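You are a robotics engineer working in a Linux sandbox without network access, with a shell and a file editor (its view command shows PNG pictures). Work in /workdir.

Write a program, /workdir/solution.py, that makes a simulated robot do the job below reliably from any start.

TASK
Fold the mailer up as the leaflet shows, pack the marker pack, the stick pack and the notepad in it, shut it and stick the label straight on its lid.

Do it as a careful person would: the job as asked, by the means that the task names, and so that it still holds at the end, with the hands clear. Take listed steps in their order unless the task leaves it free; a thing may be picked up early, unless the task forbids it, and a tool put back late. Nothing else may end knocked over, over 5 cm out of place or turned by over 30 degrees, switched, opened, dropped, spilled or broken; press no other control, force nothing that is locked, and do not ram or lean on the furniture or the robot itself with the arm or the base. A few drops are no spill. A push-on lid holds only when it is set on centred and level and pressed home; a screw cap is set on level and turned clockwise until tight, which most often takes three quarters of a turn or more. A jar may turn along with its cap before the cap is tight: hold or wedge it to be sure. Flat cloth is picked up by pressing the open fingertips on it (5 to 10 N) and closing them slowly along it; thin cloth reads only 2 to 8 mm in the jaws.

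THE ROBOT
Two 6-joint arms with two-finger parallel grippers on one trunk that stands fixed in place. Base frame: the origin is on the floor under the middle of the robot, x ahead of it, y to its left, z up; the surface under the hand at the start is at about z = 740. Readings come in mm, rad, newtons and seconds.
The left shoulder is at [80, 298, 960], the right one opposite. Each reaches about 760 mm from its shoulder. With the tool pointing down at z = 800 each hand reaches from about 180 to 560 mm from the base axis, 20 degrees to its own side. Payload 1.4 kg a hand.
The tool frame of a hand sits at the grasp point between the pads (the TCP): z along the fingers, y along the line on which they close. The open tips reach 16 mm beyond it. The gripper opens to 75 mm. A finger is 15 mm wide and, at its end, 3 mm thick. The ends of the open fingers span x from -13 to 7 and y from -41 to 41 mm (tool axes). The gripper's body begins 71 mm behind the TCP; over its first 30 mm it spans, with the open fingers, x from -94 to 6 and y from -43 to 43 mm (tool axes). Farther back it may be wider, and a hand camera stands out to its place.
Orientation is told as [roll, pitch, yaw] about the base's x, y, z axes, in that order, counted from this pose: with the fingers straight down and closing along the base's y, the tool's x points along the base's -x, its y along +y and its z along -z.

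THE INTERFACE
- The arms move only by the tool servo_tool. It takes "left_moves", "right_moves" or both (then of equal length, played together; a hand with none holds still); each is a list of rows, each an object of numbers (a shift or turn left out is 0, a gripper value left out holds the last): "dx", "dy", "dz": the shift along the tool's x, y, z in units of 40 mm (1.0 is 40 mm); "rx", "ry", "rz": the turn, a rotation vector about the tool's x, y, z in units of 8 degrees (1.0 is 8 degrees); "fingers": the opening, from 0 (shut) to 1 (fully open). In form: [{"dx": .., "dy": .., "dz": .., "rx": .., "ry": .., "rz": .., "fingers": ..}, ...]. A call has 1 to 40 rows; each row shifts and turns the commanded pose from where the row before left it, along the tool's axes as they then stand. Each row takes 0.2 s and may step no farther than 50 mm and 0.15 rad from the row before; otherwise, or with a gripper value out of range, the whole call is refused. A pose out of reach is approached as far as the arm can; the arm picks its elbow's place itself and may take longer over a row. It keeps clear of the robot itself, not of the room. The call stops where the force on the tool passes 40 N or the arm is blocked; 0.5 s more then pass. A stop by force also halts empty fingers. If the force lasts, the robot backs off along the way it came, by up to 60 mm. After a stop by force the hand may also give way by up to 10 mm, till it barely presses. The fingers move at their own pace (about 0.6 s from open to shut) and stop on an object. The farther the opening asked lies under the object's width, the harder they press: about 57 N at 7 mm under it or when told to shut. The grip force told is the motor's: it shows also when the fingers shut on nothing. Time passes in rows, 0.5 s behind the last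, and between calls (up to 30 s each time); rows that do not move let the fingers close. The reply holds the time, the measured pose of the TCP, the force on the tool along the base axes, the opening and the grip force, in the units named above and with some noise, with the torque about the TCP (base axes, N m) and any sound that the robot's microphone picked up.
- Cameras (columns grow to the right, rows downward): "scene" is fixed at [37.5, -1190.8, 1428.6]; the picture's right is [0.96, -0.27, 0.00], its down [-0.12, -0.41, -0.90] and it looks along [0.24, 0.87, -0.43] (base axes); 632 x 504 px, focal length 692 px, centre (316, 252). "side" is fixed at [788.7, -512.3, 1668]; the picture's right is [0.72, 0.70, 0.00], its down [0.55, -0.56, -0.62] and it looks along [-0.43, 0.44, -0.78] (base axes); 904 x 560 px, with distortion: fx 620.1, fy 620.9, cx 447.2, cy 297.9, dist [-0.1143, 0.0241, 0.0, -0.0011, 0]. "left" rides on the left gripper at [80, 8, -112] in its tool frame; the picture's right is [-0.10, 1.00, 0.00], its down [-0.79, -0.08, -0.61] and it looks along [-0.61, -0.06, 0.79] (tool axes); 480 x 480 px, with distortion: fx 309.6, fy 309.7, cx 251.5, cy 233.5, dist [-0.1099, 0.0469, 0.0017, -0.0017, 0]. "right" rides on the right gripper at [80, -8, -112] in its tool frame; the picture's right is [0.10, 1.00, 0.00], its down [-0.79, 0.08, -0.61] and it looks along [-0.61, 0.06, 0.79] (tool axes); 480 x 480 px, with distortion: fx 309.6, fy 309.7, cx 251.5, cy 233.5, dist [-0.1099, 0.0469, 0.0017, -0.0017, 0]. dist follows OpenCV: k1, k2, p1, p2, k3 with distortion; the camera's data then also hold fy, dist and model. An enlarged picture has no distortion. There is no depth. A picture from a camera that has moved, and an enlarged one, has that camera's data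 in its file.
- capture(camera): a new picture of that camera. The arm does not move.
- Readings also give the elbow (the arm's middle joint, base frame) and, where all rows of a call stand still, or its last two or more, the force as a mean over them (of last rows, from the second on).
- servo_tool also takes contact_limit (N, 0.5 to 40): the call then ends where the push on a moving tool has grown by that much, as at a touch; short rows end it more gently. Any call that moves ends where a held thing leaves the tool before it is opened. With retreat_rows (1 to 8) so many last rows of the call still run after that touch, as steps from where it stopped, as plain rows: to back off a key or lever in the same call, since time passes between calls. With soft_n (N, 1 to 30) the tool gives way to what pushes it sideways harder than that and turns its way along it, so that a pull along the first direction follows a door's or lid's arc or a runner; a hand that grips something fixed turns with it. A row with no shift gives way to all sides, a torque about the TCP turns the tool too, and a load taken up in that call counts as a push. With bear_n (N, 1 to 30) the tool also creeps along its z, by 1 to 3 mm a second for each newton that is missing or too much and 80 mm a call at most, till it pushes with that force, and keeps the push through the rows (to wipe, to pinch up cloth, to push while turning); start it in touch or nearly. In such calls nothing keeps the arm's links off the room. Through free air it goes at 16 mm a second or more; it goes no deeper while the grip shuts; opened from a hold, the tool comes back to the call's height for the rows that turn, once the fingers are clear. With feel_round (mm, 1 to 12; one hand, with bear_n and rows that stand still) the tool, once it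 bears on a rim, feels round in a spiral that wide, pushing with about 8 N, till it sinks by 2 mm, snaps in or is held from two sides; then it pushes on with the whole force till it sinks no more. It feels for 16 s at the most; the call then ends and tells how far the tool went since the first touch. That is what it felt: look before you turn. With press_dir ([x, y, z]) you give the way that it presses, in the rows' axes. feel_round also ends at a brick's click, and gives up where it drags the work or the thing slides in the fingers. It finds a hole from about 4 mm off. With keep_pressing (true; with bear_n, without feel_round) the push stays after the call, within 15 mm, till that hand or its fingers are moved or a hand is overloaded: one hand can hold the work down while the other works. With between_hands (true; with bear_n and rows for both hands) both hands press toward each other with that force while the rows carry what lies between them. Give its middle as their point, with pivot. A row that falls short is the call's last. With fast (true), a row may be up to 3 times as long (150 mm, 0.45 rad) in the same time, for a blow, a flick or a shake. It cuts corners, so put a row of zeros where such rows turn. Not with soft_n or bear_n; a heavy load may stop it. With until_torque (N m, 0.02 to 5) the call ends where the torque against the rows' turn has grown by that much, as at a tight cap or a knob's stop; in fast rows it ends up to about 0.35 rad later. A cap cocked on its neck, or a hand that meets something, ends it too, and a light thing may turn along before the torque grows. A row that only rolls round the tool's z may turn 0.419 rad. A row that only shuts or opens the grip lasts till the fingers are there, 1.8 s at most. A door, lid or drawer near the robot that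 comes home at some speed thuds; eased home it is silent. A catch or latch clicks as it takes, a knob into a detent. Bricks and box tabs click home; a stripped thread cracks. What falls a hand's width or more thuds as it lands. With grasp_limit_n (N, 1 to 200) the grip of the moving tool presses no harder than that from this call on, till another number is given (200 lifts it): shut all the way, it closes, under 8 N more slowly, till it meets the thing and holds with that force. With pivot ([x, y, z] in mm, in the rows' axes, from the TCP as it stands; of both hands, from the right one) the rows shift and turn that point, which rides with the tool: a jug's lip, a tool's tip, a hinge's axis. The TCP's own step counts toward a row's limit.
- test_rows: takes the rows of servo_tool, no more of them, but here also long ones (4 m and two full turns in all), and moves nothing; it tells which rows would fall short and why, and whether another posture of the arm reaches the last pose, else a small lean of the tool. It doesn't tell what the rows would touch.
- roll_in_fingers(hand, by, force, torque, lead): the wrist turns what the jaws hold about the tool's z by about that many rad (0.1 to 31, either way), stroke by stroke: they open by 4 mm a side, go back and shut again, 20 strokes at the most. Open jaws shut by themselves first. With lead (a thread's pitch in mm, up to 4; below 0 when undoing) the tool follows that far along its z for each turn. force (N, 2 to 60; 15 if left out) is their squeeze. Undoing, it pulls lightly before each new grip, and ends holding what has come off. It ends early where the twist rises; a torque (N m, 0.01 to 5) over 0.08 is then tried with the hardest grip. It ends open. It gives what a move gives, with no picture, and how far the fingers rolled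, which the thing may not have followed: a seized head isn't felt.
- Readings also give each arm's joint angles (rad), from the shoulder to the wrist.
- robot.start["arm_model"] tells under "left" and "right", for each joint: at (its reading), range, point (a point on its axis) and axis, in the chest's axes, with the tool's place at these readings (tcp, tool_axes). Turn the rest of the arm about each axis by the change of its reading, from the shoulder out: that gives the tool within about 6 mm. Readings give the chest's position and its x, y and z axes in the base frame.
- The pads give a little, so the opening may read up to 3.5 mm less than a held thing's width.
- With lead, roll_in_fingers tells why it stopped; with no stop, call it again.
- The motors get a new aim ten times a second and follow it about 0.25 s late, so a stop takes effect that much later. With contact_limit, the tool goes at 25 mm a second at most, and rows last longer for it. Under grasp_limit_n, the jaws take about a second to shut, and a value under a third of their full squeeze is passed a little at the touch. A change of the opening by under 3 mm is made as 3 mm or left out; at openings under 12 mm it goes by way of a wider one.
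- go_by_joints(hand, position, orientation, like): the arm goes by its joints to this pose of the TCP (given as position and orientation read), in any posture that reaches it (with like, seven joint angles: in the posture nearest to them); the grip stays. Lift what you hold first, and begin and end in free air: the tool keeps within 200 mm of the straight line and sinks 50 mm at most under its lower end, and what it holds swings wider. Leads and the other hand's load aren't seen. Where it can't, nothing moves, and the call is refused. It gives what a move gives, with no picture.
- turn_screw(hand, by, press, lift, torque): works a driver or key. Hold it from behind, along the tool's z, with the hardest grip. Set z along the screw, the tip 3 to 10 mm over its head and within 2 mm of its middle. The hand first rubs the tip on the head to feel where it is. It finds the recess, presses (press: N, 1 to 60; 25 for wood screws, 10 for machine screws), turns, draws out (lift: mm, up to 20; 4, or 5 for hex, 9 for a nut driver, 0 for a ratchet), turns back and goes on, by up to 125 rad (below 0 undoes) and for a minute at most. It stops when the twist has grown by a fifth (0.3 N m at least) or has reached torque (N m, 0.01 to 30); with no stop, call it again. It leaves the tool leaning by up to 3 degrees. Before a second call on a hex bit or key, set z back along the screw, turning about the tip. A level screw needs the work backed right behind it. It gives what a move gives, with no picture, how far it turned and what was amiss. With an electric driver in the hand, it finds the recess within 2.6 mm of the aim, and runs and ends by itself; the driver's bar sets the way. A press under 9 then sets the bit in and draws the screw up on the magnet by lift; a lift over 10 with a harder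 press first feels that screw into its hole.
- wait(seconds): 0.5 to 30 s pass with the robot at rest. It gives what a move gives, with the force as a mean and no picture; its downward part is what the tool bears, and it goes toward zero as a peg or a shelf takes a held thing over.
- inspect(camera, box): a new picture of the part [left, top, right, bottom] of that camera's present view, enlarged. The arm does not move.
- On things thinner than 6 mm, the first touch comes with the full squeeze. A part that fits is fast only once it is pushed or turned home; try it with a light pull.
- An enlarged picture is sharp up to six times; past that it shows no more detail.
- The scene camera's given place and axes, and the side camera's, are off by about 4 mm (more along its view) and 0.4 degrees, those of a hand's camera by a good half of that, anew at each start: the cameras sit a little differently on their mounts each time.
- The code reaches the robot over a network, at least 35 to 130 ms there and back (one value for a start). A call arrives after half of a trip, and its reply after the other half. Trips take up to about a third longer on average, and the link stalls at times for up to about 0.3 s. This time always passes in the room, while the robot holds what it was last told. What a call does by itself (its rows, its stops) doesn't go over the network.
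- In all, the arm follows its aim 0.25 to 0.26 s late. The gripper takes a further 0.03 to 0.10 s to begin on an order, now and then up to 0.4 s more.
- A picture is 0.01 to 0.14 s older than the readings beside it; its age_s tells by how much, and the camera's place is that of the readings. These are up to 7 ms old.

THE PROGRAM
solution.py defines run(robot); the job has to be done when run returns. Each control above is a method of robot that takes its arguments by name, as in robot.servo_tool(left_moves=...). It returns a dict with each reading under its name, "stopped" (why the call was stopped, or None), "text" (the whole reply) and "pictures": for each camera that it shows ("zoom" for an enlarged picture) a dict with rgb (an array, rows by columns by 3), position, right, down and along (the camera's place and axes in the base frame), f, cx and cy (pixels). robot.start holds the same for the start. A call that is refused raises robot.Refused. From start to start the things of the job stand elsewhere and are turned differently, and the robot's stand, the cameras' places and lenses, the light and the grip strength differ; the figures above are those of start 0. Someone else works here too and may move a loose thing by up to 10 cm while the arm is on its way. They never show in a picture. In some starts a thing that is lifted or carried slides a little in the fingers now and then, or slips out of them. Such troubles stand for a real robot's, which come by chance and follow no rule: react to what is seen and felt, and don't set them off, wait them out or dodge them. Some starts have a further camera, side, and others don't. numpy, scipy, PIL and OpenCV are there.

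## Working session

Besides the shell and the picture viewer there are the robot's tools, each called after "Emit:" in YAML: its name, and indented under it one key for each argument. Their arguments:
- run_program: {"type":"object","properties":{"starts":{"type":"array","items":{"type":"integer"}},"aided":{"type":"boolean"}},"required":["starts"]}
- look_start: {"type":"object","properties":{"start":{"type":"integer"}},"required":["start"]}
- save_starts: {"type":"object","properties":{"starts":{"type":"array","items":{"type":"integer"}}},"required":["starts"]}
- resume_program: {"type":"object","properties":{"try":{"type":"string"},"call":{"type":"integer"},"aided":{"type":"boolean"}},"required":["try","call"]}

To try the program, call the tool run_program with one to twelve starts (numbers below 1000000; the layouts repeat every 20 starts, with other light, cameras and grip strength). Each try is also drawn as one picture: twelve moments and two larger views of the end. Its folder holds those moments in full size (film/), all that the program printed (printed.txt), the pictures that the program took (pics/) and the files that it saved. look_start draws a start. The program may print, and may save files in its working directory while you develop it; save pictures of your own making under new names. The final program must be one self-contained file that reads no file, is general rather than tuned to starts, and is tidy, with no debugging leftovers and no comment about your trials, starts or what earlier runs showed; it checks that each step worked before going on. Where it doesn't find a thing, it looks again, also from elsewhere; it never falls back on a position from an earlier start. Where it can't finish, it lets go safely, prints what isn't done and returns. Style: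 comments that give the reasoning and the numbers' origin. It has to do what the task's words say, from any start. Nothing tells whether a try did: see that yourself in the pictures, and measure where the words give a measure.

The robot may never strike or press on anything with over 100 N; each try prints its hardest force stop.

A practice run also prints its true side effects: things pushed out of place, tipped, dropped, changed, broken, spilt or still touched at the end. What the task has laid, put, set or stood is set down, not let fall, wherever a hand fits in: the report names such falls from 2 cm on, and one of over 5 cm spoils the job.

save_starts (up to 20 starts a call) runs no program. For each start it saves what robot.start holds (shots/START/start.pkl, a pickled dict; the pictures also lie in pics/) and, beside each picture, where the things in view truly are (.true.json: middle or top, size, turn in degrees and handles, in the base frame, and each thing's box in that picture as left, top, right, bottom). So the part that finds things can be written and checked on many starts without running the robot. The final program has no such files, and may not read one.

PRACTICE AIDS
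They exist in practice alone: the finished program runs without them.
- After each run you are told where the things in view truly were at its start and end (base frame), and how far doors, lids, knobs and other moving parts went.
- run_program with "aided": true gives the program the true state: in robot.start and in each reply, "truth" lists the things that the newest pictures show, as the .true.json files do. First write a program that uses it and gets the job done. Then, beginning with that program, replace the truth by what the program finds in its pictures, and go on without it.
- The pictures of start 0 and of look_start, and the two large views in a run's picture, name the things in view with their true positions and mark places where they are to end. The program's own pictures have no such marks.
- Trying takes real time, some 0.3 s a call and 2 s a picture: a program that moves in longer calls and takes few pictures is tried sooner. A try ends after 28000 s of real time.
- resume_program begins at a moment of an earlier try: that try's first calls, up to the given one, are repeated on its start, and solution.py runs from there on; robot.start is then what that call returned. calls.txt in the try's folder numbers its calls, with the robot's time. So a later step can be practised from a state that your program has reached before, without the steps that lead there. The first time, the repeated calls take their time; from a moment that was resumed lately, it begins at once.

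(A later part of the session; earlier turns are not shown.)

```bash
cd /workdir && cat src/d_find.py src/dev.py vis.py mk.sh last.sh
```

```text
# ------------------------------------------------------------ finding things

# How far things may be off. Joints, foot and cameras are as the robot's description gives them and
# as pictures of the blank bear out; PLAY is what changes from one posture to the next.
ARM_SPREAD = np.r_[np.radians([0.5, 0.7, 0.5, 3, 2, 2.5]), 2.5, 2.5, 2, np.radians([0.6, 0.5, 0.4])]
PLAY = np.radians([0.12, 0.12, 0.1, 0.25, 0.25, 0.25])
HAND_CAMERA_SPREAD = np.r_[2, 2, 2.5, np.radians([0.15, 0.15, 0.15])]
FIXED_CAMERA_SPREAD = np.r_[3, 3, 5, np.radians([0.3, 0.3, 0.3])]


TABLE_COLOUR = vec(0.76, 1, 0.8)
PACKS = {'marker pack': (140, 40, 20), 'stick pack': (90, 42, 21), 'notepad': (76, 50, 18)}
LABEL, FEEDER = (60, 85, 0), (120, 118, 75)
FEEDER_BEHIND = 40.5        # the feeder's middle from the label's, along the label's y


def evidence(views, kind, points):
    """The mean vote of the views that show each of these points."""
    votes = np.array([view.votes(kind, points) for view in views])
    return votes.sum(0) / np.maximum(abs(votes).sum(0), 1)


def snug(thing, kind, views, steps=(6, 6, 4)):
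    """Shifts and turns a thing till it covers the most of its colour in these views."""
    moved = lambda change: thing.moved(dict(zip(POSE, change)))
    return moved(climb(lambda change: sum(view.overlap(kind, hulls) for hulls in [moved(change).hulls()] for view in views),
                       np.zeros(3), steps, 4))


def find_block(views, kind, size, lift=0.0, within=True):
    """The block of this size and colour on the map, or None."""
    scores = ndimage.grey_closing(evidence(views, kind, MAP + (lift + size[2] / 2) * Z), 4)     # over print and stripes
    agreement, cell, yaw = search(np.where(within, scores, np.minimum(scores, 0)), CELL, [Block(0, 0, 0, size).outline], 22, range(0, 180, 6))
    find_block.last = agreement
    return snug(Block(*MAP[cell][:2], yaw, size, lift), kind, views) if agreement > 0.45 else None


def stamp(outlines, yaw, cell, half):
    """Convex outlines, turned and filled on a square grid that has its middle at their origin."""
    image = np.zeros((2 * half + 1, 2 * half + 1), np.uint8)
    for outline in outlines:
        corners = np.array(outline) @ turn(Z, yaw)[:2, :2].T / cell + half
        cv2.fillConvexPoly(image, np.int32(16 * corners[:, ::-1]), 1, shift=4)
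    return image


def search(scores, cell, outlines, ring, yaws):
    """Where and how turned a shape best covers the high scores, with low ones in a ring around it:
    (agreement from -1 to 1, cell, yaw)."""
    half, best = int((np.linalg.norm(np.vstack(outlines), axis=1).max() + ring) / cell) + 1, (-np.inf,)
    for yaw in yaws:
        inside = stamp(outlines, yaw, cell, half)
        around = (ndimage.distance_transform_edt(1 - inside) * cell <= ring) & (inside == 0)
        pattern = np.float32(inside / inside.sum() - around / around.sum()) / 2
        agreement = cv2.filter2D(scores, -1, pattern, borderType=cv2.BORDER_CONSTANT)
        if agreement.max() > best[0]:
            best = agreement.max(), np.unravel_index(agreement.argmax(), scores.shape), yaw
    return best


class Eyes:
    def __init__(self, rig, room):
        self.rig, self.room = rig, room
        self.cameras = {name: Camera(picture, rig.arms.get(name)) for name, picture in rig.robot.start['pictures'].items()}
        self.fixed = [name for name in self.cameras if name not in OTHER]

    def view(self, name, picture, q=None):
        """Of its own arm a hand's camera shows only the jaws and what they carry."""
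        spheres = []
        for side, arm in self.rig.arms.items():
            jaws = np.vstack([arm.load, gripper_spheres(round(arm.gap))])
            spheres.append(placed(jaws, *arm.true.pose(q)) if side == name else arm.true.spheres(arm.q, arm.gap, arm.load))
        return View(self.cameras[name], picture, q, np.vstack(spheres))

    def take(self, name, target=None, radius=0):
        """A new picture; that of a fixed camera is enlarged to show so many mm around a target."""
        camera, robot = self.cameras[name], self.rig.robot
        if camera.arm:
            picture = robot.capture(camera=name)['pictures'][name]
            position, axes = camera_pose(picture)
            rot = axes @ camera.seat[1].T
            return self.view(name, picture, camera.arm.chain.solve(position - rot @ camera.seat[0], rot, camera.arm.q)[0])
        if target is not None:
            size = vec(*camera.first['rgb'].shape[1::-1])
            half = radius * camera.first['f'] / np.linalg.norm(target - camera.seat[0]) * size / size[0]
            middle = self.view(name, camera.first).project(target)
            box = np.r_[np.maximum(middle - half, 0), np.minimum(middle + half, size)].astype(int)
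            if (box[2:] - box[:2]).min() > 40:
                return self.view(name, robot.inspect(camera=name, box=box.tolist())['pictures']['zoom'])
        return self.view(name, robot.capture(camera=name)['pictures'][name])

    def take_from(self, side, aim):
        self.room.travel(side, aim.but(gap=self.rig.arms[side].aim.gap), margin=25)
        self.rig.wait(1)        # an arm still moves when its call returns, and a picture is older than its readings
        return self.take(side)

    def aloft(self, side, x, y, heading, slope):
        """The aim from which a hand sees a place on its side of the table from as far as it can."""
        sign = 1 if side == 'left' else -1
        aims = [[view_aim(vec(x, sign * y, TABLE), sign * heading, slope, distance)] for distance in range(540, 280, -20)]
        return self.room.best(side, aims, [self.room.box], enough=25, touching=0)[0][0]

    def find_blank(self):
        """Looks over the table with all cameras, in the middle and then farther to the sides."""
        views = []
        for y, heading in ((60, -25), (330, 0)):
            for side in OTHER:
                self.room.travel(side, self.aloft(side, 430, y, heading, 52))
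            views += [self.take(name) for name in self.cameras]
            agreement, cell, yaw = search(evidence(views, 'card', MAP), CELL, BLANK, 40, range(0, 360, 4))
            if agreement > 0.5:
                return Mailer(*MAP[cell][:2], wrap(yaw))
        raise Unfinished('the mailer is not in sight')

    def lock(self, view, reaches):
        """Moves a view onto the blank's outline and tells if that worked."""
        box, camera = self.room.box, view.camera
        view.play[:] = 0
        fit(box, {}, [view], [(view.play, 10 * PLAY) if camera.arm else (camera.error, 3 * FIXED_CAMERA_SPREAD)], reaches)
        hits = abs(view.match(Solid(box), 4)[3]) < 2
        return hits.sum() > max(60, 0.7 * len(hits))

    def calibration_aims(self, side, count):
        """Aims that show most of the blank, in postures that lie far apart."""
        arm, box, chance, found = self.rig.arms[side], self.room.box, np.random.default_rng(0), []
        outline = np.array([box.at(*corner) for corner in np.vstack(BLANK)])
        for _ in range(500):
            aim = view_aim(box.at(*chance.uniform((-80, 0), (80, 130))), *chance.uniform((-130, 35, 290, -35), (130, 88, 430, 35)))
            if len(found) < 60 and aim.at[0] < 480 and self.room.clearance(side, [aim], [box], touching=0) > 50:
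                q = arm.joints_for(aim)[0]
                view = self.view(side, self.cameras[side].first, q)
                if view.free(view.project(outline[None])).mean() > 0.6:
                    found.append((q, aim))
        chosen = found[:1]
        while len(chosen) < min(count, len(found)):
            chosen.append(max(found, key=lambda own: min(np.linalg.norm(own[0] - q) for q, _ in chosen)))
        return [aim for _, aim in sorted(chosen, key=lambda own: own[0][5])]

    def calibrate(self):
        """The flat blank is a known shape on a known plane: pictures of it from many postures tell
        how far the arms and the cameras are off. Tells whether the pictures agree."""
        room, views = self.room, []
        for side in OTHER:
            room.travel(side, room.park(side))
        views += [self.take(name, room.box.at(0, 80), 380) for name in self.fixed]
        for side in OTHER:
            views += [self.take_from(side, aim) for aim in self.calibration_aims(side, 11)]
            room.travel(side, room.park(side))
        return self.adjust(views)

    def balance(self, views):
        """Takes each camera's colour cast from the table around the blank."""
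        for camera in self.cameras.values():
            samples = [np.zeros((4, 0))]
            for view in views:
                if view.camera is camera:
                    rgb, free = view.colours(MAP[60:140:2, 60:260:2])
                    samples.append(rgb[:, free & looks_like('table', rgb)])
                    del view.layers
            red, green, blue, _ = np.hstack(samples)
            if len(red) > 200:
                camera.gains *= TABLE_COLOUR / np.median([red / green, green / green, blue / green], axis=1)

    def adjust(self, views):
        arms, room = self.rig.arms.values(), self.room
        self.balance(views)
        hulls = room.box.hulls()
        for arm in arms:        # most of an arm's error lies in its wrist
            def overlap(offsets):
                arm.error[3:6] = offsets
                return sum(view.overlap('card', hulls) for view in views if view.camera.arm is arm)
            arm.error[3:6] = climb(overlap, arm.error[3:6].copy(), np.radians([4, 4, 4]), 2)
        for reaches in ((30, 20, 12, 12, 8, 5, 4), (12, 8, 5, 4)):
            locked = [view for view in views if self.lock(view, reaches)]
            moving = [view for view in locked if view.camera.arm]
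            errors = [(arm.error, ARM_SPREAD) for arm in arms] + [(view.play, PLAY) for view in moving]
            errors += [(own.error, HAND_CAMERA_SPREAD if own.arm else FIXED_CAMERA_SPREAD) for own in self.cameras.values()]
            room.box, _ = fit(room.box, dict(x=30, y=30, yaw=5), locked, errors, (12, 8, 5, 3, 3))
            for arm in arms:
                arm.correct()
        self.views = locked
        return len(moving) > 0.7 * len(views) and np.mean([(view.play / PLAY) ** 2 for view in moving]) < 2

    def raster(self):
        """Steep views of the whole table: at a slant its top and the packs' turn white with glare."""
        views = []
        for side in OTHER:
            for place in ((320, 500, 25, 66), (560, 520, 15, 54), (560, 260, 0, 56), (320, 240, -10, 68), (600, 40, -25, 50)):
                views.append(self.take_from(side, self.aloft(side, *place)))
            self.room.travel(side, self.room.park(side))
        return views

    def find_label(self, views):
        """The label and, on the side where the picture is dark, the feeder that it juts out from."""
        label = find_block(views, 'label', LABEL, FEEDER[2])
        if label:
            ways = [label, label.moved({'yaw': 180})]
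            feeders = [Block(*own.at(0, FEEDER_BEHIND)[:2], own.yaw, FEEDER) for own in ways]
            best = np.argmax([sum(view.overlap('feeder', feeder.hulls()) for view in views) for feeder in feeders])
            self.label = ways[best]
            self.room.things['feeder'] = Block(*self.label.at(0, 28.5)[:2], self.label.yaw, (120, 142, 77))
        return label

    def map_table(self, views):
        """The table's near edge shows as a row of the map in which, in one view or another, no cell
        is green. Clutter is whatever no view shows as table and is too big to be a line or a stain."""
        room = self.room
        votes = np.array([np.maximum(view.votes('table', MAP), view.votes('card', MAP)) for view in views])
        for thing in room.things.values():
            votes[:, thing.flat_gap(MAP) < thing.size[2] + 8] = 0
        middle = (abs(MAP[0, :, 1]) < 450)
        bare = (votes.min(0) < 0)[:, middle].sum(1) / np.maximum((evidence(views, 'card', MAP) < 0)[:, middle].sum(1), 1)
        room.edge = max([x for x, share in zip(MAP[:, 0, 0], bare) if share > 0.7 and x < room.box.x], default=150) + CELL
        clutter = (votes.max(0) < 1) & (votes.min(0) < 0) & (MAP[..., 0] > room.edge + 100)
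        room.clutter = CELL * ndimage.distance_transform_edt(~ndimage.binary_opening(clutter, np.ones((8, 8))))
import pickle, os, sys, time, io, traceback
np.set_printoptions(precision=1, suppress=True, linewidth=200)
LOG = open('log.txt', 'w') if not globals().get('OFFLINE') else sys.stdout
def log(*a): print(*a, file=LOG); LOG.flush()
def I(v): return '(' + ','.join(str(int(round(x))) for x in v) + ')'
TRUE = {'front wall': 'front', 'back wall': 'back', 'lid': 'lid', 'tuck flap': 'flap'}
for w, m in (('left', '-'), ('right', '+')):
    TRUE.update({f'{w} front ear': 'front ear' + m, f'{w} back ear': 'back ear' + m, f'{w} outer wall': 'outer' + m,
                 f'{w} wall top': 'top' + m, f'{w} inner wall': 'inner' + m, f'{w} lid wing': 'wing' + m})
class Spy:
    """wraps the robot: counts calls, follows the truth"""
    def __init__(s, robot):
        s.robot = robot; s.n = 0; s.start = robot.start; s.box = Mailer(0, 0, 0); s.Refused = robot.Refused; s.tilt = 0; s.things = {}
        s.note(robot.start)
    def note(s, r):
        for t in r.get('truth') or []:
            n = t['name']; s.things[n] = t
            if n == 'mailer': s.box.x, s.box.y, s.box.yaw, s.tilt = *t['centre'][:2], t['yaw'], t['tilt']
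            elif 'now' in t: s.box.folds[TRUE.get(n[7:], n[7:])] = t['now']
    def state(s, b=None):
        b = b or s.box
        return f"[{b.x:.0f},{b.y:.0f},{b.yaw:.0f}{' t%d' % s.tilt if s.tilt and b is s.box else ''}] " + ' '.join(f"{k.replace(' ear', 'E')}={v:.0f}" for k, v in b.folds.items() if abs(v) > 1)
    def __getattr__(s, name):
        if name.startswith('__'): raise AttributeError(name)
        def call(**kw):
            r = getattr(s.robot, name)(**kw); s.n += 1; s.note(r); return r
        return call
class DevRig(Rig):
    verbose = False; prev = {}
    def changes(s):
        b = s.robot.box; now = {'at': (round(b.x), round(b.y), round(b.yaw), s.robot.tilt), **{k: round(v) for k, v in b.folds.items()}}
        out = ' '.join(f"{k.replace(' ear', 'E')}={v}".replace(', ', ',') for k, v in now.items() if s.prev.get(k, 0) != v); s.prev = now
        return out
    def move(s, paths, *a_, **kw):
        last = {side: ([path] if isinstance(path, Aim) else path)[-1] for side, path in paths.items()}
        miss = max(s.arms[side].joints_for(a)[1] for side, a in last.items())
        ok = super().move(paths, *a_, **kw); b = s.room.box or s.robot.box; r = s.reply
        if s.verbose or not ok or miss > 1 or 'leant' in r['text']:
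            g = arms_gap(*[a.sweep() for a in s.arms.values()]); here = {side: s.arms[side].here(a.finger).at for side, a in last.items()}
            txt = ' '.join(f"{side[0]}{I(b.local(here[side]))} e{I((here[side] - a.at) @ b.axes)} F{I(s.arms[side].force @ b.axes)} o{s.arms[side].gap:.0f}" for side, a in last.items())
            log(f"  #{s.robot.n} {sys._getframe(1).f_code.co_name if sys._getframe(1).f_code.co_name != 'go' else sys._getframe(2).f_code.co_name}", txt, f'HANDS{g:.0f}' if g < 0 else '', f'IK{miss:.0f}' if miss > 1 else '', s.words()[:90], '>', s.changes())
        return ok
    def take(s, r):
        if r.get('stopped'): log('  STOP:', str(r['stopped'])[:150])
        return super().take(r)
    def touch(s, side, aim, **kw):
        v, s.verbose = s.verbose, False; out = super().touch(side, aim, **kw); s.verbose = v
        log(f'  #{s.robot.n} touch', side, None if out is None else round(out.at[2] - TABLE, 1))
        return out
    def words(s): return ' | '.join(l[:110] for l in s.reply['text'].split('\n') if not l.startswith(('left_', 'right_', 'chest', 'clock', 'left joints', 'right joints', 'stops so far', 'stopped')))
REC = []
class DevEyes(Eyes):
    tag = ''
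    def take(s, name, *a, **k):
        v = super().take(name, *a, **k); spy = s.rig.robot
        v.name, v.tag, v.n, v.truth, v.things, v.tilt = name, s.tag, spy.n, spy.box.but({}), dict(spy.things), spy.tilt; REC.append(v)
        return v
View.__getstate__ = lambda s: {**{k: v for k, v in vars(s).items() if k not in ('layers', 'card_map')}, 'maps': {}}
class Png:
    def __init__(s, a): s.data = cv2.imencode('.png', a)[1].tobytes()
class Saver(pickle.Pickler):
    def persistent_id(s, o):
        if isinstance(o, type) and globals().get(o.__name__) is o: return o.__name__
        if o is s.robot or o is getattr(s.robot, 'Refused', s): return '@robot' if o is s.robot else '@refused'
    def reducer_override(s, o):
        if isinstance(o, np.ndarray) and o.dtype == np.uint8 and o.size > 1e5: return Decode, (Png(o).data,)
        return NotImplemented
class Decode:
    def __new__(cls, data): return cv2.imdecode(np.frombuffer(data, np.uint8), -1)
class Loader(pickle.Unpickler):
    def persistent_load(s, n): return s.robot if n == '@robot' else getattr(s.robot, 'Refused', None) if n == '@refused' else globals()[n]
def store(name, obj, robot):
    with open(name + '.pkl', 'wb') as f: p = Saver(f); p.robot = robot; p.dump(obj)
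def fetch(path, robot=NotImplemented):
    u = Loader(open('/workdir/runs/' + path + '.pkl', 'rb')); u.robot = robot; return u.load()
import glob,types
OFFLINE=True
for f in sorted(glob.glob('/workdir/src/[a-c]_*.py'))+['/workdir/src/d_eye.py','/workdir/src/d_find.py']+sorted(glob.glob('/workdir/src/[e-j]_*.py'))+['/workdir/src/dev.py']: exec(compile(open(f).read(),f,'exec'))
def bgr(v,size=480):
    im=v.rgb[:,:,::-1].copy(); im[v.hidden>0,0]=np.minimum(255,im[v.hidden>0,0].astype(int)+60)
    k=size/im.shape[1]; return cv2.resize(im,None,fx=k,fy=k,interpolation=cv2.INTER_AREA if k<1 else cv2.INTER_CUBIC),k
def dots(im,k,pix,col,r=14):
    for p in pix: cv2.circle(im,tuple(int(x*16) for x in (p+.5)*k-.5),r,col,-1,cv2.LINE_AA,4)
def draw(v,thing=None,reach=3,size=480,text=''):
    im,k=bgr(v,size)
    if thing is not None:
        s=Solid(thing); i,l,w,f=v.match(s,reach)[:4]; pix=v.project(s.place(i,l))
        dots(im,k,pix[np.isnan(f)],(0,0,255)); dots(im,k,pix[abs(f)<1.5],(255,255,255)); dots(im,k,pix[abs(f)>=1.5],(255,0,255))
    out=np.zeros((size,size,3),np.uint8); out[:min(size,im.shape[0])]=im[:size]; cv2.putText(out,text,(3,14),0,.5,(0,255,255),1); return out
def sheet(ims,cols,name='v/a.png'):
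    ims=ims+[ims[0]*0]*(-len(ims)%cols); cv2.imwrite('/workdir/'+name,np.vstack([np.hstack(ims[i:i+cols]) for i in range(0,len(ims),cols)]))
def runs(n): return sorted([d.split('/')[-1] for d in glob.glob(f'/workdir/runs/{n:03d}_*')],key=lambda d:int(d.split('start')[1]))
#!/bin/bash
cat "$@" > /workdir/solution.py && python3 -m py_compile /workdir/solution.py && echo built
#!/bin/bash
# newest run: log + sheet of the pictures taken in the resumed part (N newest)
cd /workdir; d=$(ls -d runs/* | tail -1); cut -c1-220 $d/log.txt | tail -${4:-70}; python3 sheet.py ${1:-3} ${2:-500} $(ls $d/pics/*.png | grep -v -E "/000_" | tail -${3:-6}) 2>/dev/null
```

```bash
cd /workdir && cat src/e_paths.py old/e_fold.py
```

```text
# ------------------------------------------------- the ways of the fingertips

HAND = {-1: 'left', 1: 'right'}       # the hand on each side of the mailer's x
SIGN = {'left': -1, 'right': 1}
SETTING = 8                           # seconds that a crease takes to set while it is held


class Crease:
    """The crease of a panel where it now lies: `out` points along the unfolded panel and `up` is
    the side that it folds to. `along` picks a place on the crease, as on the flat blank."""

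    def __init__(self, box, name, along):
        parent, point, axis, _ = PANELS[name]
        rot, shift = box.frames()[parent]
        self.origin = rot @ (vec(*point, 0) * (1 - abs(axis)) + along * abs(axis)) + shift
        self.axis, self.up = rot @ axis, rot[:, 2]
        self.out = np.cross(self.up, self.axis)

    def radial(self, angle):
        return cos(angle) * self.out + sin(angle) * self.up

    def at(self, angle, radius):
        return self.origin + radius * self.radial(angle)

    def force(self, angle, inward, onward=0.0):
        return onward * self.radial(angle + 90) - inward * self.radial(angle)

    def pad(self, lean, finger, pitch=0.0):
        """Tool axes that turn the pad of one finger toward the crease, the tip ahead. A pitch
        along the crease, away from the robot, lengthens the reach."""
        pointing = cos(pitch) * leaning(-self.out, lean) + sin(pitch) * np.sign(self.axis[0]) * self.axis
        return tool_axes(finger * self.out, pointing)


def peel_path(crease, length, push, finger, top=28, gap=75):
    """No finger gets under the flat card, so a pad pushes against its edge and lifts it by friction."""
    rot = crease.pad(6 if gap > 60 else 10, finger)
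    at = lambda angle, radius, *force: Aim(crease.at(angle, radius) - CARD / 2 * Z, rot, gap, finger, crease.force(angle, *force))
    return [at(0, length + 10, 0), at(0, length, min(push, 8), -6), at(0, length, push, -5), at(0, length, push),
            *[at(angle, length, push, push / 4) for angle in np.linspace(0, top, int(top / 14) + 1)[1:]]]


def fold_path(crease, length, start, end, finger, gap=75, pitch=0):
    """Wedges the pad under the raised edge, which rides 12 mm above the tip, and goes on with
    the tip on the panel's face."""
    aims = []
    for angle in [start, *range(int(start) + 12, end, 14), end]:
        rot = crease.pad(np.interp(angle, (60, 120), (24, 10)), finger, np.interp(angle, (30, 90), (0, pitch)))
        at = crease.at(angle, length) + 12 * rot[:, 2] if angle < 66 else crease.at(angle, length - 14)
        at[2] = max(at[2], TABLE + 3)
        aims.append(Aim(at + CARD / 2 * crease.radial(angle - 90), rot, np.interp(angle, (90, 140), (gap, min(gap, 55))), finger,
                        crease.force(angle, np.interp(angle, (30, 65), (3, 0)), 2)))
    return [aims[0].but(15 * crease.out, push=0 * Z)] + aims


def lift_path(box, sign):
    """Wedges the pad under a side flap's peeled edge and pushes the flap upright. It curls on
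    the way, so the tip draws in."""
    crease = Crease(box, named('outer', sign), 0)
    return [Aim(crease.at(angle, radius), crease.pad(lean, -sign), 75, -sign, crease.force(angle, push, push))
            for angle, radius, lean, push in ((0.5, 152, 26, 0), (0.5, 128, 26, 2), (10, 122, 26, 1.5), (25, 116, 26, 1),
                                              (45, 108, 22, 1), (65, 98, 15, 1), (82, 90, 8, 1))]


def twist_path(crease, radius, angles, slant, finger):
    """The jaws hold a panel at this radius and turn it. They point along the crease, downward,
    slanted toward the crease by so many degrees."""
    along = crease.axis * -np.sign(crease.axis[2] or 1)
    aims = []
    for angle in angles:
        rot = tool_axes(finger * crease.radial(angle + 90), cos(slant) * along - sin(slant) * crease.radial(angle))
        aims.append(Aim(crease.at(angle, radius) + 16 * rot[:, 2], rot, -10))
    return aims


def raise_path(box, sign, start, end, last=37):
    """The jaws hold a standing back ear and turn it, and with it the back wall, about the
    wall's crease. The tool ends at the tilt `last`; past 40 degrees its camera would meet the
    front wall."""
    aims, (across, ahead, _) = [], box.axes.T
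    for angle in np.linspace(start, end, int((end - start) / 8) + 2):
        tcp = Crease(box.but({'back': angle}), named('back ear', sign), 104).at(92, 42)
        rot = tool_axes(-across, leaning(ahead, last + angle - end))
        aims.append(Aim(tcp + 16 * rot[:, 2] + 12 * ahead * (angle > start), rot, -10, push=-3 * Z * (angle > start)))
    return aims


def roll_path(box, sign):
    """The back of the inner finger curls a side flap and tips it over the ears while the outer
    finger raises its outer wall; then the inner finger turns the inner wall down. The tool ends
    tilted so far that the edge of its body, 87 mm behind the tips, can press on the roll."""
    across, ahead, _ = box.axes.T

    def aim(x, z, lean, pitch, gap, push=0.0):
        rot = turn(ahead, sign * lean) @ tool_axes(-across, leaning(ahead, pitch))
        return Aim(box.at(sign * x, 34, z), rot, gap, sign, -push * sign * across)

    return [aim(245, 34, 45, 40, 10), aim(212, 42, 45, 40, 10, 1), aim(180, 66, 45, 42, 20, 1), aim(149, 90, 45, 46, 36, 1),
            aim(108, 101, 45, 50, 46, 1), aim(78, 98, 45, 50, 52, 2), aim(62, 85, 40, 50, 60, 2), aim(57, 66, 22, 50, 54, 1),
            aim(61, 50, 5, 50, 46), aim(70, 38, 0, 50, 36), aim(84, 31, 0, 50, 22), aim(94, 29, 0, 50, 13)]


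def back_ear_path(box, sign, start=12, end=155):
    return fold_path(Crease(box, named('back ear', sign), 90), 60, start, end, -sign, pitch=22)


def tray_paths(box):
    """For each hand, the aims that take the most reach or room while the tray is folded."""
    paths = {}
    for sign, side in HAND.items():
        ear = Crease(box.but({'front': 88}), named('front ear', sign), -108)
        peels = peel_path(Crease(box, named('back ear', sign), 90), 60, 6, -sign), peel_path(Crease(box, named('top', sign), 0), 70, 9, -sign)
        paths[side] = [*roll_path(box, sign)[:5], lift_path(box, sign)[0], *back_ear_path(box, sign)[::3], peels[0][2], peels[1][0],
                       *twist_path(ear, 40, (0, 140), 0, sign), *raise_path(box, sign, 0, 32, 42)[::5]]
    return paths


def wing_twist(box, sign, end=105, pitch=50):
    crease, start = Crease(box, named('wing', sign), 207), box.folds[named('wing', sign)]
    return twist_path(crease, 38, np.linspace(start, end, 9), pitch, sign)


def wing_squeeze(box, sign, gap=15, pitch=55):
    """From the side, the near finger ploughs a half-folded wing on past square. By then the far
    finger lies behind the lid, so that shutting the jaws folds the wing on."""
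    crease = Crease(box, named('wing', sign), 198)
    rot = tool_axes(sign * crease.up, leaning(-crease.out, pitch))

    def aim(out, up, rise, opening, push=0.0):
        return Aim(crease.origin + out * crease.out + up * crease.up + rise * Z, rot, opening, sign, -push * crease.out)

    return [aim(62, 28, 0, 50), aim(36, 30, 0, 50), aim(22, 40, 0, 56, 2), aim(6, 44, 6, 58, 2), aim(-12, 42, 14, 58, 2),
            aim(-26, 36, 14, 48, 2), aim(-28, gap - CARD / 2, 14, gap, 2)]


def flap_paths(box, sign):
    """The jaws take the tuck flap and turn it level, which is as far as the wrist goes; then
    they fold it on by pushing the lid back, and draw the lid upright again. Folded to 120
    degrees the flap keeps the spring that holds the lid shut."""
    inward, plans = -sign * box.axes[:, 0], []
    for (slant, x), finger in itertools.product(((15, 0), (15, 35), (28, 0), (28, 25), (40, 15), (40, 40)), (1, -1)):
        def aim(lid, angle, tilt=None, gap=-10):
            then = box.but({'lid': lid, 'flap': angle})
            crease = Crease(then, 'flap', x * sign)
            tilt = angle if tilt is None else tilt
            rot = tool_axes(finger * crease.radial(tilt + 90), sin(slant) * inward - cos(slant) * crease.radial(tilt))
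            return Aim(crease.at(angle, 30), rot, gap, box=then.without('flap'))
        first = aim(box.folds['lid'], box.folds['flap'], max(box.folds['flap'], 22))
        plans.append([first.but(-45 * first.rot[:, 2], gap=46), first, aim(0, 40), aim(-5, 66), aim(-12, 92),
                      *[aim(lean, 84 - lean) for lean in (-24, -36, -20, -4, 14, 2)]])
    return plans


def shut_paths(box, sign, gap=46):
    """The jaws straddle the ridge between lid and flap: the far fingertip pushes the lid down
    while the near one keeps the flap turned in past the 103 degrees at which it clears the
    front wall. Once the flap is in, the near finger swings out and the far one goes on alone."""
    (across, ahead, _), plans = box.axes.T, []
    for (slant, x), finger in itertools.product(((0, 0), (15, 10), (30, 20), (42, 20)), (1, -1)):
        def axes(lean):
            return turn(across, lean) @ tool_axes(finger * ahead, leaning(-sign * across, slant))

        def aim(lid, lean, flap=112):
            crease = Crease(box.but({'lid': lid}), 'flap', x * sign)
            near = crease.at(flap, (gap * cos(lid - lean) - CARD) / sin(flap)) + CARD / 2 * crease.radial(flap - 90)
            return Aim(near, axes(lean), gap, -finger, -2.5 * sin(lid) * Z).seen_from(finger)

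        ridge = Crease(box, 'flap', x * sign).origin
        path = [Aim(ridge + 11 * ahead + rise * Z, axes(lean), gap, finger) for rise, lean in ((45, 16), (15, 12), (-3, 8))]
        path += [aim(*state) for state in ((17, 5), (31, 9), (45, 20), (58, 33), (66, 40), (72, 38))]
        path += [Aim(box.at(x * sign, y, z), axes(lean), opening, finger, -5 * Z - 1.5 * ahead)
                 for y, z, lean, opening in ((-22, 87, 18, gap), (-26, 78, 8, 64), (-28, 68, 5, 68))]
        plans.append(path)
    return plans


# ------------------------------------------------------------------- folding

HAND = {-1: 'left', 1: 'right'}       # the hand on each side of the mailer's x
SIGN = {'left': -1, 'right': 1}
SETTING = 8                           # seconds that a crease takes to set while it is held


class Crease:
    """The crease of a panel where it now lies: `out` points along the unfolded panel and `up` is
    the side that it folds to. `along` picks a place on the crease, as on the flat blank."""

    def __init__(self, box, name, along):
        parent, point, axis, _ = PANELS[name]
        rot, shift = box.frames()[parent]
        self.origin = rot @ (vec(*point, 0) * (1 - abs(axis)) + along * abs(axis)) + shift
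        self.axis, self.up = rot @ axis, rot[:, 2]
        self.out = np.cross(self.up, self.axis)

    def radial(self, angle):
        return cos(angle) * self.out + sin(angle) * self.up

    def at(self, angle, radius):
        return self.origin + radius * self.radial(angle)

    def force(self, angle, inward, onward=0.0):
        return onward * self.radial(angle + 90) - inward * self.radial(angle)

    def angle(self, point):
        return np.degrees(np.arctan2((point - self.origin) @ self.up, (point - self.origin) @ self.out))

    def radius(self, point):
        return np.linalg.norm(np.cross(point - self.origin, self.axis))


class Folder:
    def __init__(self, rig, room):
        self.rig, self.room = rig, room
        self.holding = room.holding

    @property
    def box(self):
        return self.room.box

    def best(self, side, plans, boxes=(), others=None):
        """Of several lists of aims for one job, the one with the most room."""
        rooms = [self.room.clearance(side, plan, boxes, others) for plan in plans]
        return plans[int(np.argmax(rooms))], max(rooms)

    def hold(self, side, spots, work, boxes=(), force=24, sideways=0 * Z):
        """Presses the mailer on the table with shut fingers at one of these spots, leaning away
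        from the aims `work` of the other hand."""
        box, other = self.box, self.rig.arms[OTHER[side]].room(work)

        def aim(x, y, lean, way, camera):
            rot = box.axes @ turn(vec(sin(way), -cos(way), 0), lean) @ turn(Z, camera - 180) @ DOWN
            return Aim(box.at(x, y, CARD), rot, push=sideways - force * Z)

        def worth(choice):      # 25 mm are room enough; an upright hand presses more steadily
            return min(self.room.clearance(side, [aim(*choice)], [box, *boxes], other), 25) - choice[2] / 10

        leans = [(0, 0), *itertools.product((20, 38), range(0, 360, 45))]
        choice = max((vec(*spot, *lean, camera) for spot in spots for lean in leans for camera in range(180, 361, 45)), key=worth)
        for _ in range(2):
            choice = max((choice + vec(0, 0, 6, 16, 16) * (0, 0, *step) for step in itertools.product((0, -1, 1), repeat=3)), key=worth)
        self.held_room = worth(choice) + choice[2] / 10
        aim = aim(*choice).but(push=0 * Z)
        self.room.travel(side, aim.but(25 * Z))
        self.press({side: aim}, force)

    def let_go(self, *sides):
        aims = {side: self.holding.pop(side).but(push=0 * Z) for side in sides}
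        self.rig.move({side: [aim.but(4 * Z), aim.but(30 * Z)] for side, aim in aims.items()}, step=20)

    def pad(self, crease, lean, finger, pitch=0.0):
        """Tool axes that turn the pad of one finger toward the crease, the tip ahead. A pitch
        along the crease, away from the robot, lengthens the reach."""
        rot = tool_axes(finger * crease.out, leaning(-crease.out, lean))
        rot = tool_axes(finger * crease.out, cos(pitch) * rot[:, 2] + sin(pitch) * np.sign(crease.axis[0]) * crease.axis)
        return rot

    def peel_path(self, crease, length, push, finger, top=28, gap=75):
        rot = self.pad(crease, 6 if gap > 60 else 10, finger)
        at = lambda angle, radius, *force: Aim(crease.at(angle, radius) - CARD / 2 * Z, rot, gap, finger,
                                               crease.force(angle, *force))
        return [at(0, length + 10, 0), at(0, length, min(push, 8), -6), at(0, length, push, -5), at(0, length, push),
                *[at(angle, length, push, push / 4) for angle in np.linspace(0, top, int(top / 14) + 1)[1:]]]

    def fold_path(self, crease, length, start, end, finger, gap=75, pitch=0):
        """Wedges the pad under the raised edge, which rides 12 mm above the tip, and goes on with
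        the tip on the panel's face."""
        aims = []
        for angle in [start, *range(int(start) + 12, end, 14), end]:
            rot = self.pad(crease, np.interp(angle, (60, 120), (24, 10)), finger, np.interp(angle, (30, 90), (0, pitch)))
            at = crease.at(angle, length) + 12 * rot[:, 2] if angle < 66 else crease.at(angle, length - 14)
            at[2] = max(at[2], TABLE + 3)
            aims.append(Aim(at + CARD / 2 * crease.radial(angle - 90), rot, np.interp(angle, (90, 140), (gap, min(gap, 55))), finger,
                            crease.force(angle, np.interp(angle, (30, 65), (3, 0)), 2)))
        return [aims[0].but(15 * crease.out, push=0 * Z)] + aims

    def lift_path(self, crease, finger):
        """Wedges the pad under a side flap's peeled edge and pushes the flap upright. It curls on
        the way, so the tip draws in."""
        def aim(angle, radius, lean, push):
            return Aim(crease.at(angle, radius), self.pad(crease, lean, finger), 75, finger, crease.force(angle, push, push))
        return [aim(0.5, 152, 26, 0), aim(0.5, 128, 26, 2), aim(10, 122, 26, 1.5), aim(25, 116, 26, 1), aim(45, 108, 22, 1),
                aim(65, 98, 15, 1), aim(82, 90, 8, 1)]

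    def peel(self, side, path, crease, against=0.0, seconds=3):
        """Lifts an edge off the table by the friction of a pad that pushes against it."""
        rig, holder = self.rig, OTHER[side]
        self.room.travel(side, path[0].but(20 * Z))
        floor = rig.touch(side, path[0].but(5 * Z), force=7)
        if floor is None:
            return
        path = [aim.but(floor.at - path[0].at) for aim in path]
        held = self.holding[holder]
        rig.go(side, path[1], step=8)
        rig.move({side: path[2], holder: held.but(push=held.push + against * crease.out)}, step=10)
        rig.move({side: path[3:], holder: [held.but(push=held.push + against * crease.out * (aim.push @ crease.out) / (path[2].push @ crease.out)) for aim in path[3:]]}, step=10)
        rig.wait(seconds)
        clear = path[-1].but(12 * crease.out, push=0 * Z)
        rig.move({side: [clear, clear.but(at=path[0].at + 12 * crease.out + max(12, 0.6 * (clear.at[2] - TABLE)) * Z)], holder: held}, step=20)

    def press(self, aims, force):
        """Brings fingertips that stand over the card down on it with this force. The height is
        known to about 5 mm and an arm gives 1 mm for 2.5 N, so that goes in steps."""
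        self.rig.move({side: aim.but(-3 * Z) for side, aim in aims.items()}, step=15)
        for _ in range(2):
            self.rig.move({side: aim.but(push=-force * Z) for side, aim in aims.items()}, step=15)
            aims = {side: aim.but(np.clip((self.rig.arms[side].force[2] - force) / 2.5, -4, 4) * Z)
                    for side, aim in aims.items()}
        self.holding |= {side: aim.but(push=-force * Z) for side, aim in aims.items()}

    def slide(self, poses, spots):
        """Slides the blank through these poses under a fingertip of each hand."""
        rig, force = self.rig, 10
        rot = turn(Y, -15) @ DOWN
        aims = {side: Aim(self.box.at(*spot, CARD), rot) for side, spot in spots.items()}
        for side, aim in aims.items():
            self.room.travel(side, aim.but(25 * Z))
        self.press(aims, force)
        paths = {}
        for side, spot in spots.items():
            held = self.holding[side]
            shifts = [pose.at(*spot) - self.box.at(*spot) for pose in poses]
            ways = np.diff([0 * Z] + shifts, axis=0)
            paths[side] = [held.but(shift, push=held.push + 0.3 * force * way / max(np.linalg.norm(way), 3))
                           for shift, way in zip(shifts, ways)]
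            self.holding[side] = paths[side][-1]
        rig.move(paths, step=15)
        self.let_go(*spots)

    def twist_path(self, crease, radius, angles, slant, finger):
        """The jaws hold a panel at this radius and turn it. They point along the crease, downward,
        slanted toward the crease by so many degrees."""
        along = crease.axis * -np.sign(crease.axis[2] or 1)
        aims = []
        for angle in angles:
            rot = tool_axes(finger * crease.radial(angle + 90), cos(slant) * along - sin(slant) * crease.radial(angle))
            aims.append(Aim(crease.at(angle, radius) + 16 * rot[:, 2], rot, -10))
        return aims

    def raise_path(self, sign, start, end, last=37):
        """The jaws hold a standing back ear and turn it, and with it the back wall, about the
        wall's crease. The tool ends at the tilt `last`; past 40 degrees its camera would meet the
        front wall."""
        aims = []
        for angle in np.linspace(start, end, int((end - start) / 8) + 2):
            box = self.box.but({'back': angle})
            tcp = Crease(box, named('back ear', sign), 104).at(92, 42)
            rot = tool_axes(-box.axes[:, 0], leaning(box.axes[:, 1], last + angle - end))
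            aims.append(Aim(tcp + 16 * rot[:, 2] + 12 * box.axes[:, 1] * (angle > start), rot, -10, push=-3 * Z * (angle > start)))
        return aims

    def roll_path(self, sign):
        """The back of the inner finger curls a side flap and tips it over the ears while the outer
        finger raises its outer wall; then the inner finger turns the inner wall down. The tool ends
        tilted so far that the edge of its body, 87 mm behind the tips, can press on the roll."""
        box = self.box
        outward, ahead = sign * box.axes[:, 0], box.axes[:, 1]

        def aim(x, z, lean, pitch, gap, push=0.0):
            rot = turn(ahead, sign * lean) @ tool_axes(-box.axes[:, 0], leaning(ahead, pitch))
            return Aim(box.at(sign * x, 34, z), rot, gap, sign, -push * outward)

        return [aim(245, 34, 45, 40, 10), aim(212, 42, 45, 40, 10, 1), aim(180, 66, 45, 42, 20, 1), aim(149, 90, 45, 46, 36, 1),
                aim(108, 101, 45, 50, 46, 1), aim(78, 98, 45, 50, 52, 2), aim(62, 85, 40, 50, 60, 2), aim(57, 66, 22, 50, 54, 1),
                aim(61, 50, 5, 50, 46), aim(70, 38, 0, 50, 36), aim(84, 31, 0, 50, 22), aim(94, 29, 0, 50, 13)]

    def bear(self, side, aim, force, tries=6):
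        """Goes on down from an aim, 2 mm at most a step, till the hand bears with this force."""
        arm = self.rig.arms[side]
        for share in np.minimum(1, -aim.push[2] / force + np.arange(1, tries + 1) / 3):
            aim = aim.but(np.clip((arm.force[2] + aim.push[2]) / 4, -2, 2) * Z, push=-share * force * Z)
            self.rig.go(side, aim, step=6)
        return aim
```

```bash
cd /workdir && cat old/f_steps.py old/g_lid.py
```

```text
class Steps(Folder):
    def withdraw(self, side, gap=30, by=45):
        """Takes the push off and opens the jaws, so that they take nothing along, and draws them out."""
        aim = self.rig.arms[side].aim.but(push=0 * Z)
        self.holding.pop(side, None)
        self.rig.go(side, aim, aim.but(gap=gap), grasp_limit_n=200)
        self.rig.go(side, aim.but(-by * aim.rot[:, 2], gap=gap), step=20)

    def pinch(self, side, aim, gap, force=30, by=45):
        self.room.travel(side, aim.but(-by * aim.rot[:, 2], gap=gap))
        self.rig.go(side, aim.but(gap=gap), step=20)
        self.rig.go(side, aim, grasp_limit_n=force)
        self.holding[side] = aim

    def front_wall(self):
        rig = self.rig
        crease, fold = Crease(self.box, 'front', -5), Crease(self.box, 'front', -80)
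        self.hold('right', [(25, 25)], self.peel_path(crease, 64, 14, -1, gap=36) + self.fold_path(fold, 64, 12, 150, -1, 45),
                  force=30, sideways=8 * crease.out)
        self.peel('left', self.peel_path(crease, 64, 14, -1, gap=36), crease, 10)
        crease = Crease(self.look(), 'front', -80)
        path = self.fold_path(crease, 64, self.box.folds['front'], 130, -1, 45)
        held = self.holding['right']
        self.room.travel('left', path[0].but(8 * Z))
        rig.move({'left': path, 'right': [held, held.but(push=held.push + 5 * crease.out)]}, step=15)
        for angle, force in ((138, 8), (145, 15), (150, 22)):
            rig.go('left', path[-1].but(at=crease.at(angle, 54) + 2 * Z, push=force * leaning(-crease.out, 25)), step=10)
        rig.wait(SETTING)
        rig.move({'left': [aim.but(push=0 * Z) for aim in path[:-7:-1]] + [path[-6].but(50 * Z, push=0 * Z)],
                  'right': held}, step=20)
        self.let_go('right')

    def front_ear(self, sign):
        rig, side, name = self.rig, HAND[sign], named('front ear', sign)
        crease = Crease(self.box, name, -108)
        path = [aim for aim in self.twist_path(crease, 40, range(0, 161, 10), 0, sign) if rig.arms[side].postures([aim])]
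        self.hold(OTHER[side], [(-60 * sign, 30), (-140 * sign, 0)], path, force=18)
        self.pinch(side, path[0].but(at=crease.at(self.box.folds[name], 40) + 16 * path[0].rot[:, 2]), 70, 25)
        rig.go(side, *path, step=20)
        rig.wait(SETTING)
        rig.go(side, *path[:-9:-1], step=20)
        self.withdraw(side)
        self.let_go(OTHER[side])

    def back_ear(self, sign):
        rig, side, name = self.rig, HAND[sign], named('back ear', sign)
        crease = Crease(self.box, name, 90)
        finger = -sign
        plan = self.peel_path(crease, 60, 6, finger) + self.fold_path(crease, 60, 12, 155, finger, pitch=22)
        self.hold(OTHER[side], [(-50 * sign, 45), (-140 * sign, 30)], plan)
        self.peel(side, self.peel_path(crease, 60, 6, finger), crease)
        crease = Crease(self.look(), name, 90)
        path = self.fold_path(crease, 60, self.box.folds[name], 155, finger, pitch=22)
        rig.go(side, *path, step=15)
        rig.wait(SETTING)
        rig.go(side, *[aim.but(push=0 * Z) for aim in path[:-7:-1]], path[-6].but(40 * Z, push=0 * Z), step=20)
        self.let_go(OTHER[side])

    def side_flap(self, sign):
        rig, side = self.rig, HAND[sign]
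        crease = Crease(self.box, named('top', sign), 0)
        path = self.peel_path(crease, 70, 9, -sign, 50)
        wedge = lambda: self.lift_path(Crease(self.box, named('outer', sign), 0), -sign)
        self.hold(OTHER[side], [(-30 * sign, 0)], path + wedge())
        self.peel(side, path, crease, 4, 6)
        self.look()
        path = wedge()
        self.room.travel(side, path[0].but(15 * Z))
        floor = rig.touch(side, path[0].but(3 * Z))
        rig.go(side, *[aim.but((floor.at[2] - TABLE) * Z) for aim in path], step=14)
        rig.wait(SETTING)
        rig.go(side, path[-1].but(60 * sign * self.box.axes[:, 0] + 50 * Z, push=0 * Z), step=20)
        self.let_go(OTHER[side])

    def back_wall(self):
        rig, before, heading = self.rig, None, self.box.axes
        for sign, end in ((1, 32), (-1, 60), (1, 88)):
            side, start = HAND[sign], self.look().folds['back']
            path = self.raise_path(sign, start, end, (end - start + 10) if end < 40 else 37 if end > 80 else min(37, end - start + 4))
            path = [aim.but(rot=heading @ self.box.axes.T @ aim.rot) for aim in path]
            self.pinch(side, path[0], 36)
            if before:
                self.withdraw(before, 36)
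            rig.go(side, *path[1:], step=12, degrees=5)
            self.holding[side], before = path[-1], side
        self.holding[side] = self.bear(side, path[-1], 20, 3)

    def roll(self, sign):
        rig, side, path = self.rig, HAND[sign], self.roll_path(sign)
        self.room.travel(side, path[0].but(15 * Z))
        rig.go(side, *path[:7], step=15, grasp_limit_n=200)
        rig.go(side, *path[7:10], step=10, degrees=5)
        rig.go(side, *path[10:], step=8)
        aim = path[-1].seen_from(0).but(gap=-10, lever=-87 * path[-1].rot[:, 2])
        rig.go(side, aim, grasp_limit_n=40)
        rig.wait(1)
        return self.seat(sign, aim)

    def seat(self, sign, aim):
        """The jaws keep the tabs over their slots, but so lightly that the inner wall can glide
        down when the gripper's body presses on the roll. Rocking helps it over the friction."""
        rig, side, (across, ahead, _) = self.rig, HAND[sign], self.box.axes.T
        clicks = rig.clicks + 2
        for force, grip in ((30, 10), (34, 10), (34, 20), (34, 6)):
            rig.go(side, aim, grasp_limit_n=grip)
            rig.wait(1)
            pressed = self.bear(side, aim, force)
            if rig.clicks < clicks:
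                rig.go(side, *[pressed.but(-8 * way * sign * across, rot=turn(ahead, -4 * way * sign) @ aim.rot)
                               for way in (1, -1, 1, 0)], step=8, degrees=3)
            if rig.clicks >= clicks:
                break
        rig.go(side, pressed.but(gap=17), grasp_limit_n=200)
        pressed = self.bear(side, pressed.but(gap=17), 35, 3)
        rig.go(side, aim.but(gap=17), aim.but(gap=36), aim.but(70 * Z, gap=36))
        return rig.clicks >= clicks


class Lid(Steps):
    def grips(self, thing, pitches=(0, 20, -20, 35, -35)):
        """Aims that take a pack across its width, the fingertips 12 mm below its top."""
        return [Aim(thing.at(0, 0, thing.size[2] - 12), thing.axes @ turn(Z, yaw) @ turn(Y, pitch) @ DOWN, thing.size[1] + 26)
                for pitch in pitches for yaw in (0, 180)]

    def carry(self, side, name, plans):
        """Moves a pack by the plan (grip, place) with the most room."""
        rig, room, arm = self.rig, self.room, self.rig.arms[side]
        thing = room.things.pop(name)
        above = lambda aim: aim.but(75 * Z)
        (grip, place, *_), _ = self.best(side, [[grip, place, above(grip), above(place)] for grip, place in plans], [self.box])
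        room.things[name] = thing
        room.travel(side, grip.but(40 * Z))
        del room.things[name]
        rig.go(side, grip, step=15)
        rig.go(side, grip.but(gap=-10), grasp_limit_n=12)
        rig.wait(1)
        width = thing.size[1]
        lattice = [thing.at(x, y, thing.size[2] / 2) for x in np.linspace(-1, 1, 7) * (thing.size[0] / 2 - 8) for y in (10 - width / 2, width / 2 - 10)]
        arm.chain.load = np.c_[(lattice - grip.tcp) @ grip.rot, np.full(14, 12)]
        held = lambda aim: aim.but(gap=-10)
        rig.go(side, held(grip.but(40 * Z)), step=15, carrying=True)
        room.travel(side, held(above(place)))
        rig.go(side, held(place.but(10 * Z)), held(place), step=15, carrying=True)
        arm.chain.load = np.zeros((0, 4))
        rig.go(side, place.but(gap=width + 7), grasp_limit_n=200)
        rig.go(side, place.but(-80 * place.rot[:, 2], gap=width + 7), step=20)

    def pack(self, name, y, z, lean):
        box, thing = self.box, self.room.things[name]
        plans = []
        for grip, yaw in itertools.product(self.grips(thing), (0, 180)):
            rot = box.axes @ turn(X, lean) @ turn(Z, yaw) @ thing.axes.T @ grip.rot
            plans.append((grip, Aim(box.at(0, y, z + thing.size[2] - 12 + abs(sin(lean)) * thing.size[1] / 2), rot, thing.size[1] + 7)))
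        self.carry('left', name, plans)

    def clamp(self, worker, plans, box):
        """The idle hand reaches in over its own side, pinches the front wall and presses the tray
        on the table, so that it leaves the most room for one of the other hand's plans."""
        side, (across, ahead, _) = OTHER[worker], self.box.axes.T
        holds = [[Aim(self.box.at(SIGN[side] * x, -64.5, 47), tool_axes(finger * ahead, leaning(-SIGN[side] * across, pitch)), 26)]
                 for x, pitch in ((62, 35), (46, 48), (28, 60)) for finger in (1, -1)]
        aim = self.pair(worker, plans, box, holds, [self.box.but({'lid': lid}).without('front') for lid in (0, 12)])
        self.pinch(side, aim, 26, 40)
        self.holding[side] = self.bear(side, aim, 12, 3)

    def pair(self, worker, plans, box, holds, boxes):
        found = []
        for plan in plans:
            own = self.room.clearance(worker, plan, [box])
            if own > -np.inf:
                hold, room = self.best(OTHER[worker], holds, boxes, self.rig.arms[worker].room(plan))
                found.append((min(own, room) + 0.1 * min(own, 30), hold[0].but(gap=-10)))
        return max(found, key=lambda pair: pair[0])[1]

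    def beside_holder(self, side, plans, box):
        return self.best(side, plans, [box], self.rig.arms[OTHER[side]].room([self.holding[OTHER[side]]]))[0]

    def wing_twist(self, sign, pitch=50):
        crease, start = Crease(self.box, named('wing', sign), 207), self.box.folds[named('wing', sign)]
        return self.twist_path(crease, 38, np.linspace(start, 105, 9), pitch, sign)

    def wing_squeeze(self, sign, gap=15, pitch=55):
        """From the side, the near finger ploughs a half-folded wing on past square. By then the far
        finger lies behind the lid, so that shutting the jaws folds the wing on."""
        crease = Crease(self.box, named('wing', sign), 198)
        rot = tool_axes(sign * crease.up, leaning(-crease.out, pitch))

        def aim(out, up, rise, opening, push=0.0):
            return Aim(crease.origin + out * crease.out + up * crease.up + rise * Z, rot, opening, sign, -push * crease.out)

        return [aim(62, 28, 0, 50), aim(36, 30, 0, 50), aim(22, 40, 0, 56, 2), aim(6, 44, 6, 58, 2), aim(-12, 42, 14, 58, 2),
                aim(-26, 36, 14, 48, 2), aim(-28, gap - CARD / 2, 14, gap, 2)]

    def wing(self, sign):
        rig, side, name = self.rig, HAND[sign], named('wing', sign)
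        self.clamp(side, [self.wing_twist(sign) + self.wing_squeeze(sign)[:-1]], self.box.without(name))
        self.look()
        path = self.wing_twist(sign)
        self.pinch(side, path[0], 36, 30)
        rig.go(side, *path[1:], step=20)
        rig.wait(4)
        rig.go(side, *path[-2:-5:-1], step=20)
        self.withdraw(side)
        self.look()
        path = self.wing_squeeze(sign)
        self.room.travel(side, path[0])
        for aim in path[1:]:
            rig.go(side, aim, step=12)
        rig.wait(SETTING)
        rig.go(side, *[aim.but(push=0 * Z) for aim in path[-2:-5:-1]], path[-4].but(-70 * path[0].rot[:, 2], push=0 * Z), step=20)
        self.withdraw(OTHER[side], 26)

    def flap_paths(self, sign):
        """The jaws take the tuck flap and turn it level, which is as far as the wrist goes; then
        they fold it on by pushing the lid back, and draw the lid upright again. Folded to 120
        degrees the flap keeps the spring that holds the lid shut."""
        inward, plans = -sign * self.box.axes[:, 0], []
        for (slant, x), finger in itertools.product(((15, 0), (15, 35), (28, 0), (28, 25), (40, 15), (40, 40)), (1, -1)):
            def aim(lid, angle, tilt=None, gap=-10):
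                box = self.box.but({'lid': lid, 'flap': angle})
                crease = Crease(box, 'flap', x * sign)
                tilt = angle if tilt is None else tilt
                rot = tool_axes(finger * crease.radial(tilt + 90), sin(slant) * inward - cos(slant) * crease.radial(tilt))
                return Aim(crease.at(angle, 30), rot, gap, box=box.without('flap'))
            lid, flap = self.box.folds['lid'], self.box.folds['flap']
            first = aim(lid, flap, max(flap, 22))
            plans.append([first.but(-45 * first.rot[:, 2], gap=46), first, aim(0, 40), aim(-5, 66), aim(-12, 92),
                          *[aim(lean, 84 - lean) for lean in (-24, -36, -20, -4, 14, 2)]])
        return plans

    def flap(self, side):
        rig, box = self.rig, self.box
        self.clamp(side, self.flap_paths(SIGN[side]), box)
        self.look()
        path = self.beside_holder(side, self.flap_paths(SIGN[side]), box)
        self.pinch(side, path[1], 46, 40)
        rig.go(side, *path[2:7], step=12, degrees=5)
        rig.wait(2)
        rig.go(side, *path[7:10], step=12)
        rig.wait(4)
        rig.go(side, path[10], step=12)
        self.withdraw(side, 46, 45)

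    def shut_paths(self, sign, gap=46):
        """The jaws straddle the ridge between lid and flap: the far fingertip pushes the lid down
        while the near one keeps the flap turned in past the 103 degrees at which it clears the
        front wall. Once the flap is in, the near finger swings out and the far one goes on alone."""
        (across, ahead, _), plans = self.box.axes.T, []
        for (slant, x), finger in itertools.product(((0, 0), (15, 10), (30, 20), (42, 20)), (1, -1)):
            def axes(lean):
                return turn(across, lean) @ tool_axes(finger * ahead, leaning(-sign * across, slant))

            def aim(lid, lean, flap=112):
                crease = Crease(self.box.but({'lid': lid}), 'flap', x * sign)
                near = crease.at(flap, (gap * cos(lid - lean) - CARD) / sin(flap)) + CARD / 2 * crease.radial(flap - 90)
                return Aim(near, axes(lean), gap, -finger, -2.5 * sin(lid) * Z).seen_from(finger)

            ridge = Crease(self.box, 'flap', x * sign).origin
            path = [Aim(ridge + 11 * ahead + rise * Z, axes(lean), gap, finger) for rise, lean in ((45, 16), (15, 12), (-3, 8))]
            path += [aim(*state) for state in ((17, 5), (31, 9), (45, 20), (58, 33), (66, 40), (72, 38))]
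            path += [Aim(self.box.at(x * sign, y, z), axes(lean), opening, finger, -5 * Z - 1.5 * ahead)
                     for y, z, lean, opening in ((-22, 87, 18, gap), (-26, 78, 8, 64), (-28, 68, 5, 68))]
            plans.append(path)
        return plans

    def shut(self, side):
        rig = self.rig
        path = self.beside_holder(side, [plan[:4] for plan in self.shut_paths(SIGN[side])], self.box.without('flap', 'lid'))
        path = next(plan for plan in self.shut_paths(SIGN[side]) if np.allclose(plan[0].rot, path[0].rot))
        self.room.travel(side, path[0])
        for aim in path[1:4]:
            rig.go(side, aim, step=12)
        self.withdraw(OTHER[side], 26, 70)
        for aim in path[4:-1]:
            rig.go(side, aim, step=12)
        rig.go(side, path[-1], step=8)
        aim = self.bear(side, path[-1], 15, 4)
        rig.wait(SETTING)
        rig.go(side, path[-1].but(10 * Z, push=0 * Z), path[-1].but(90 * Z, push=0 * Z), step=15)
```

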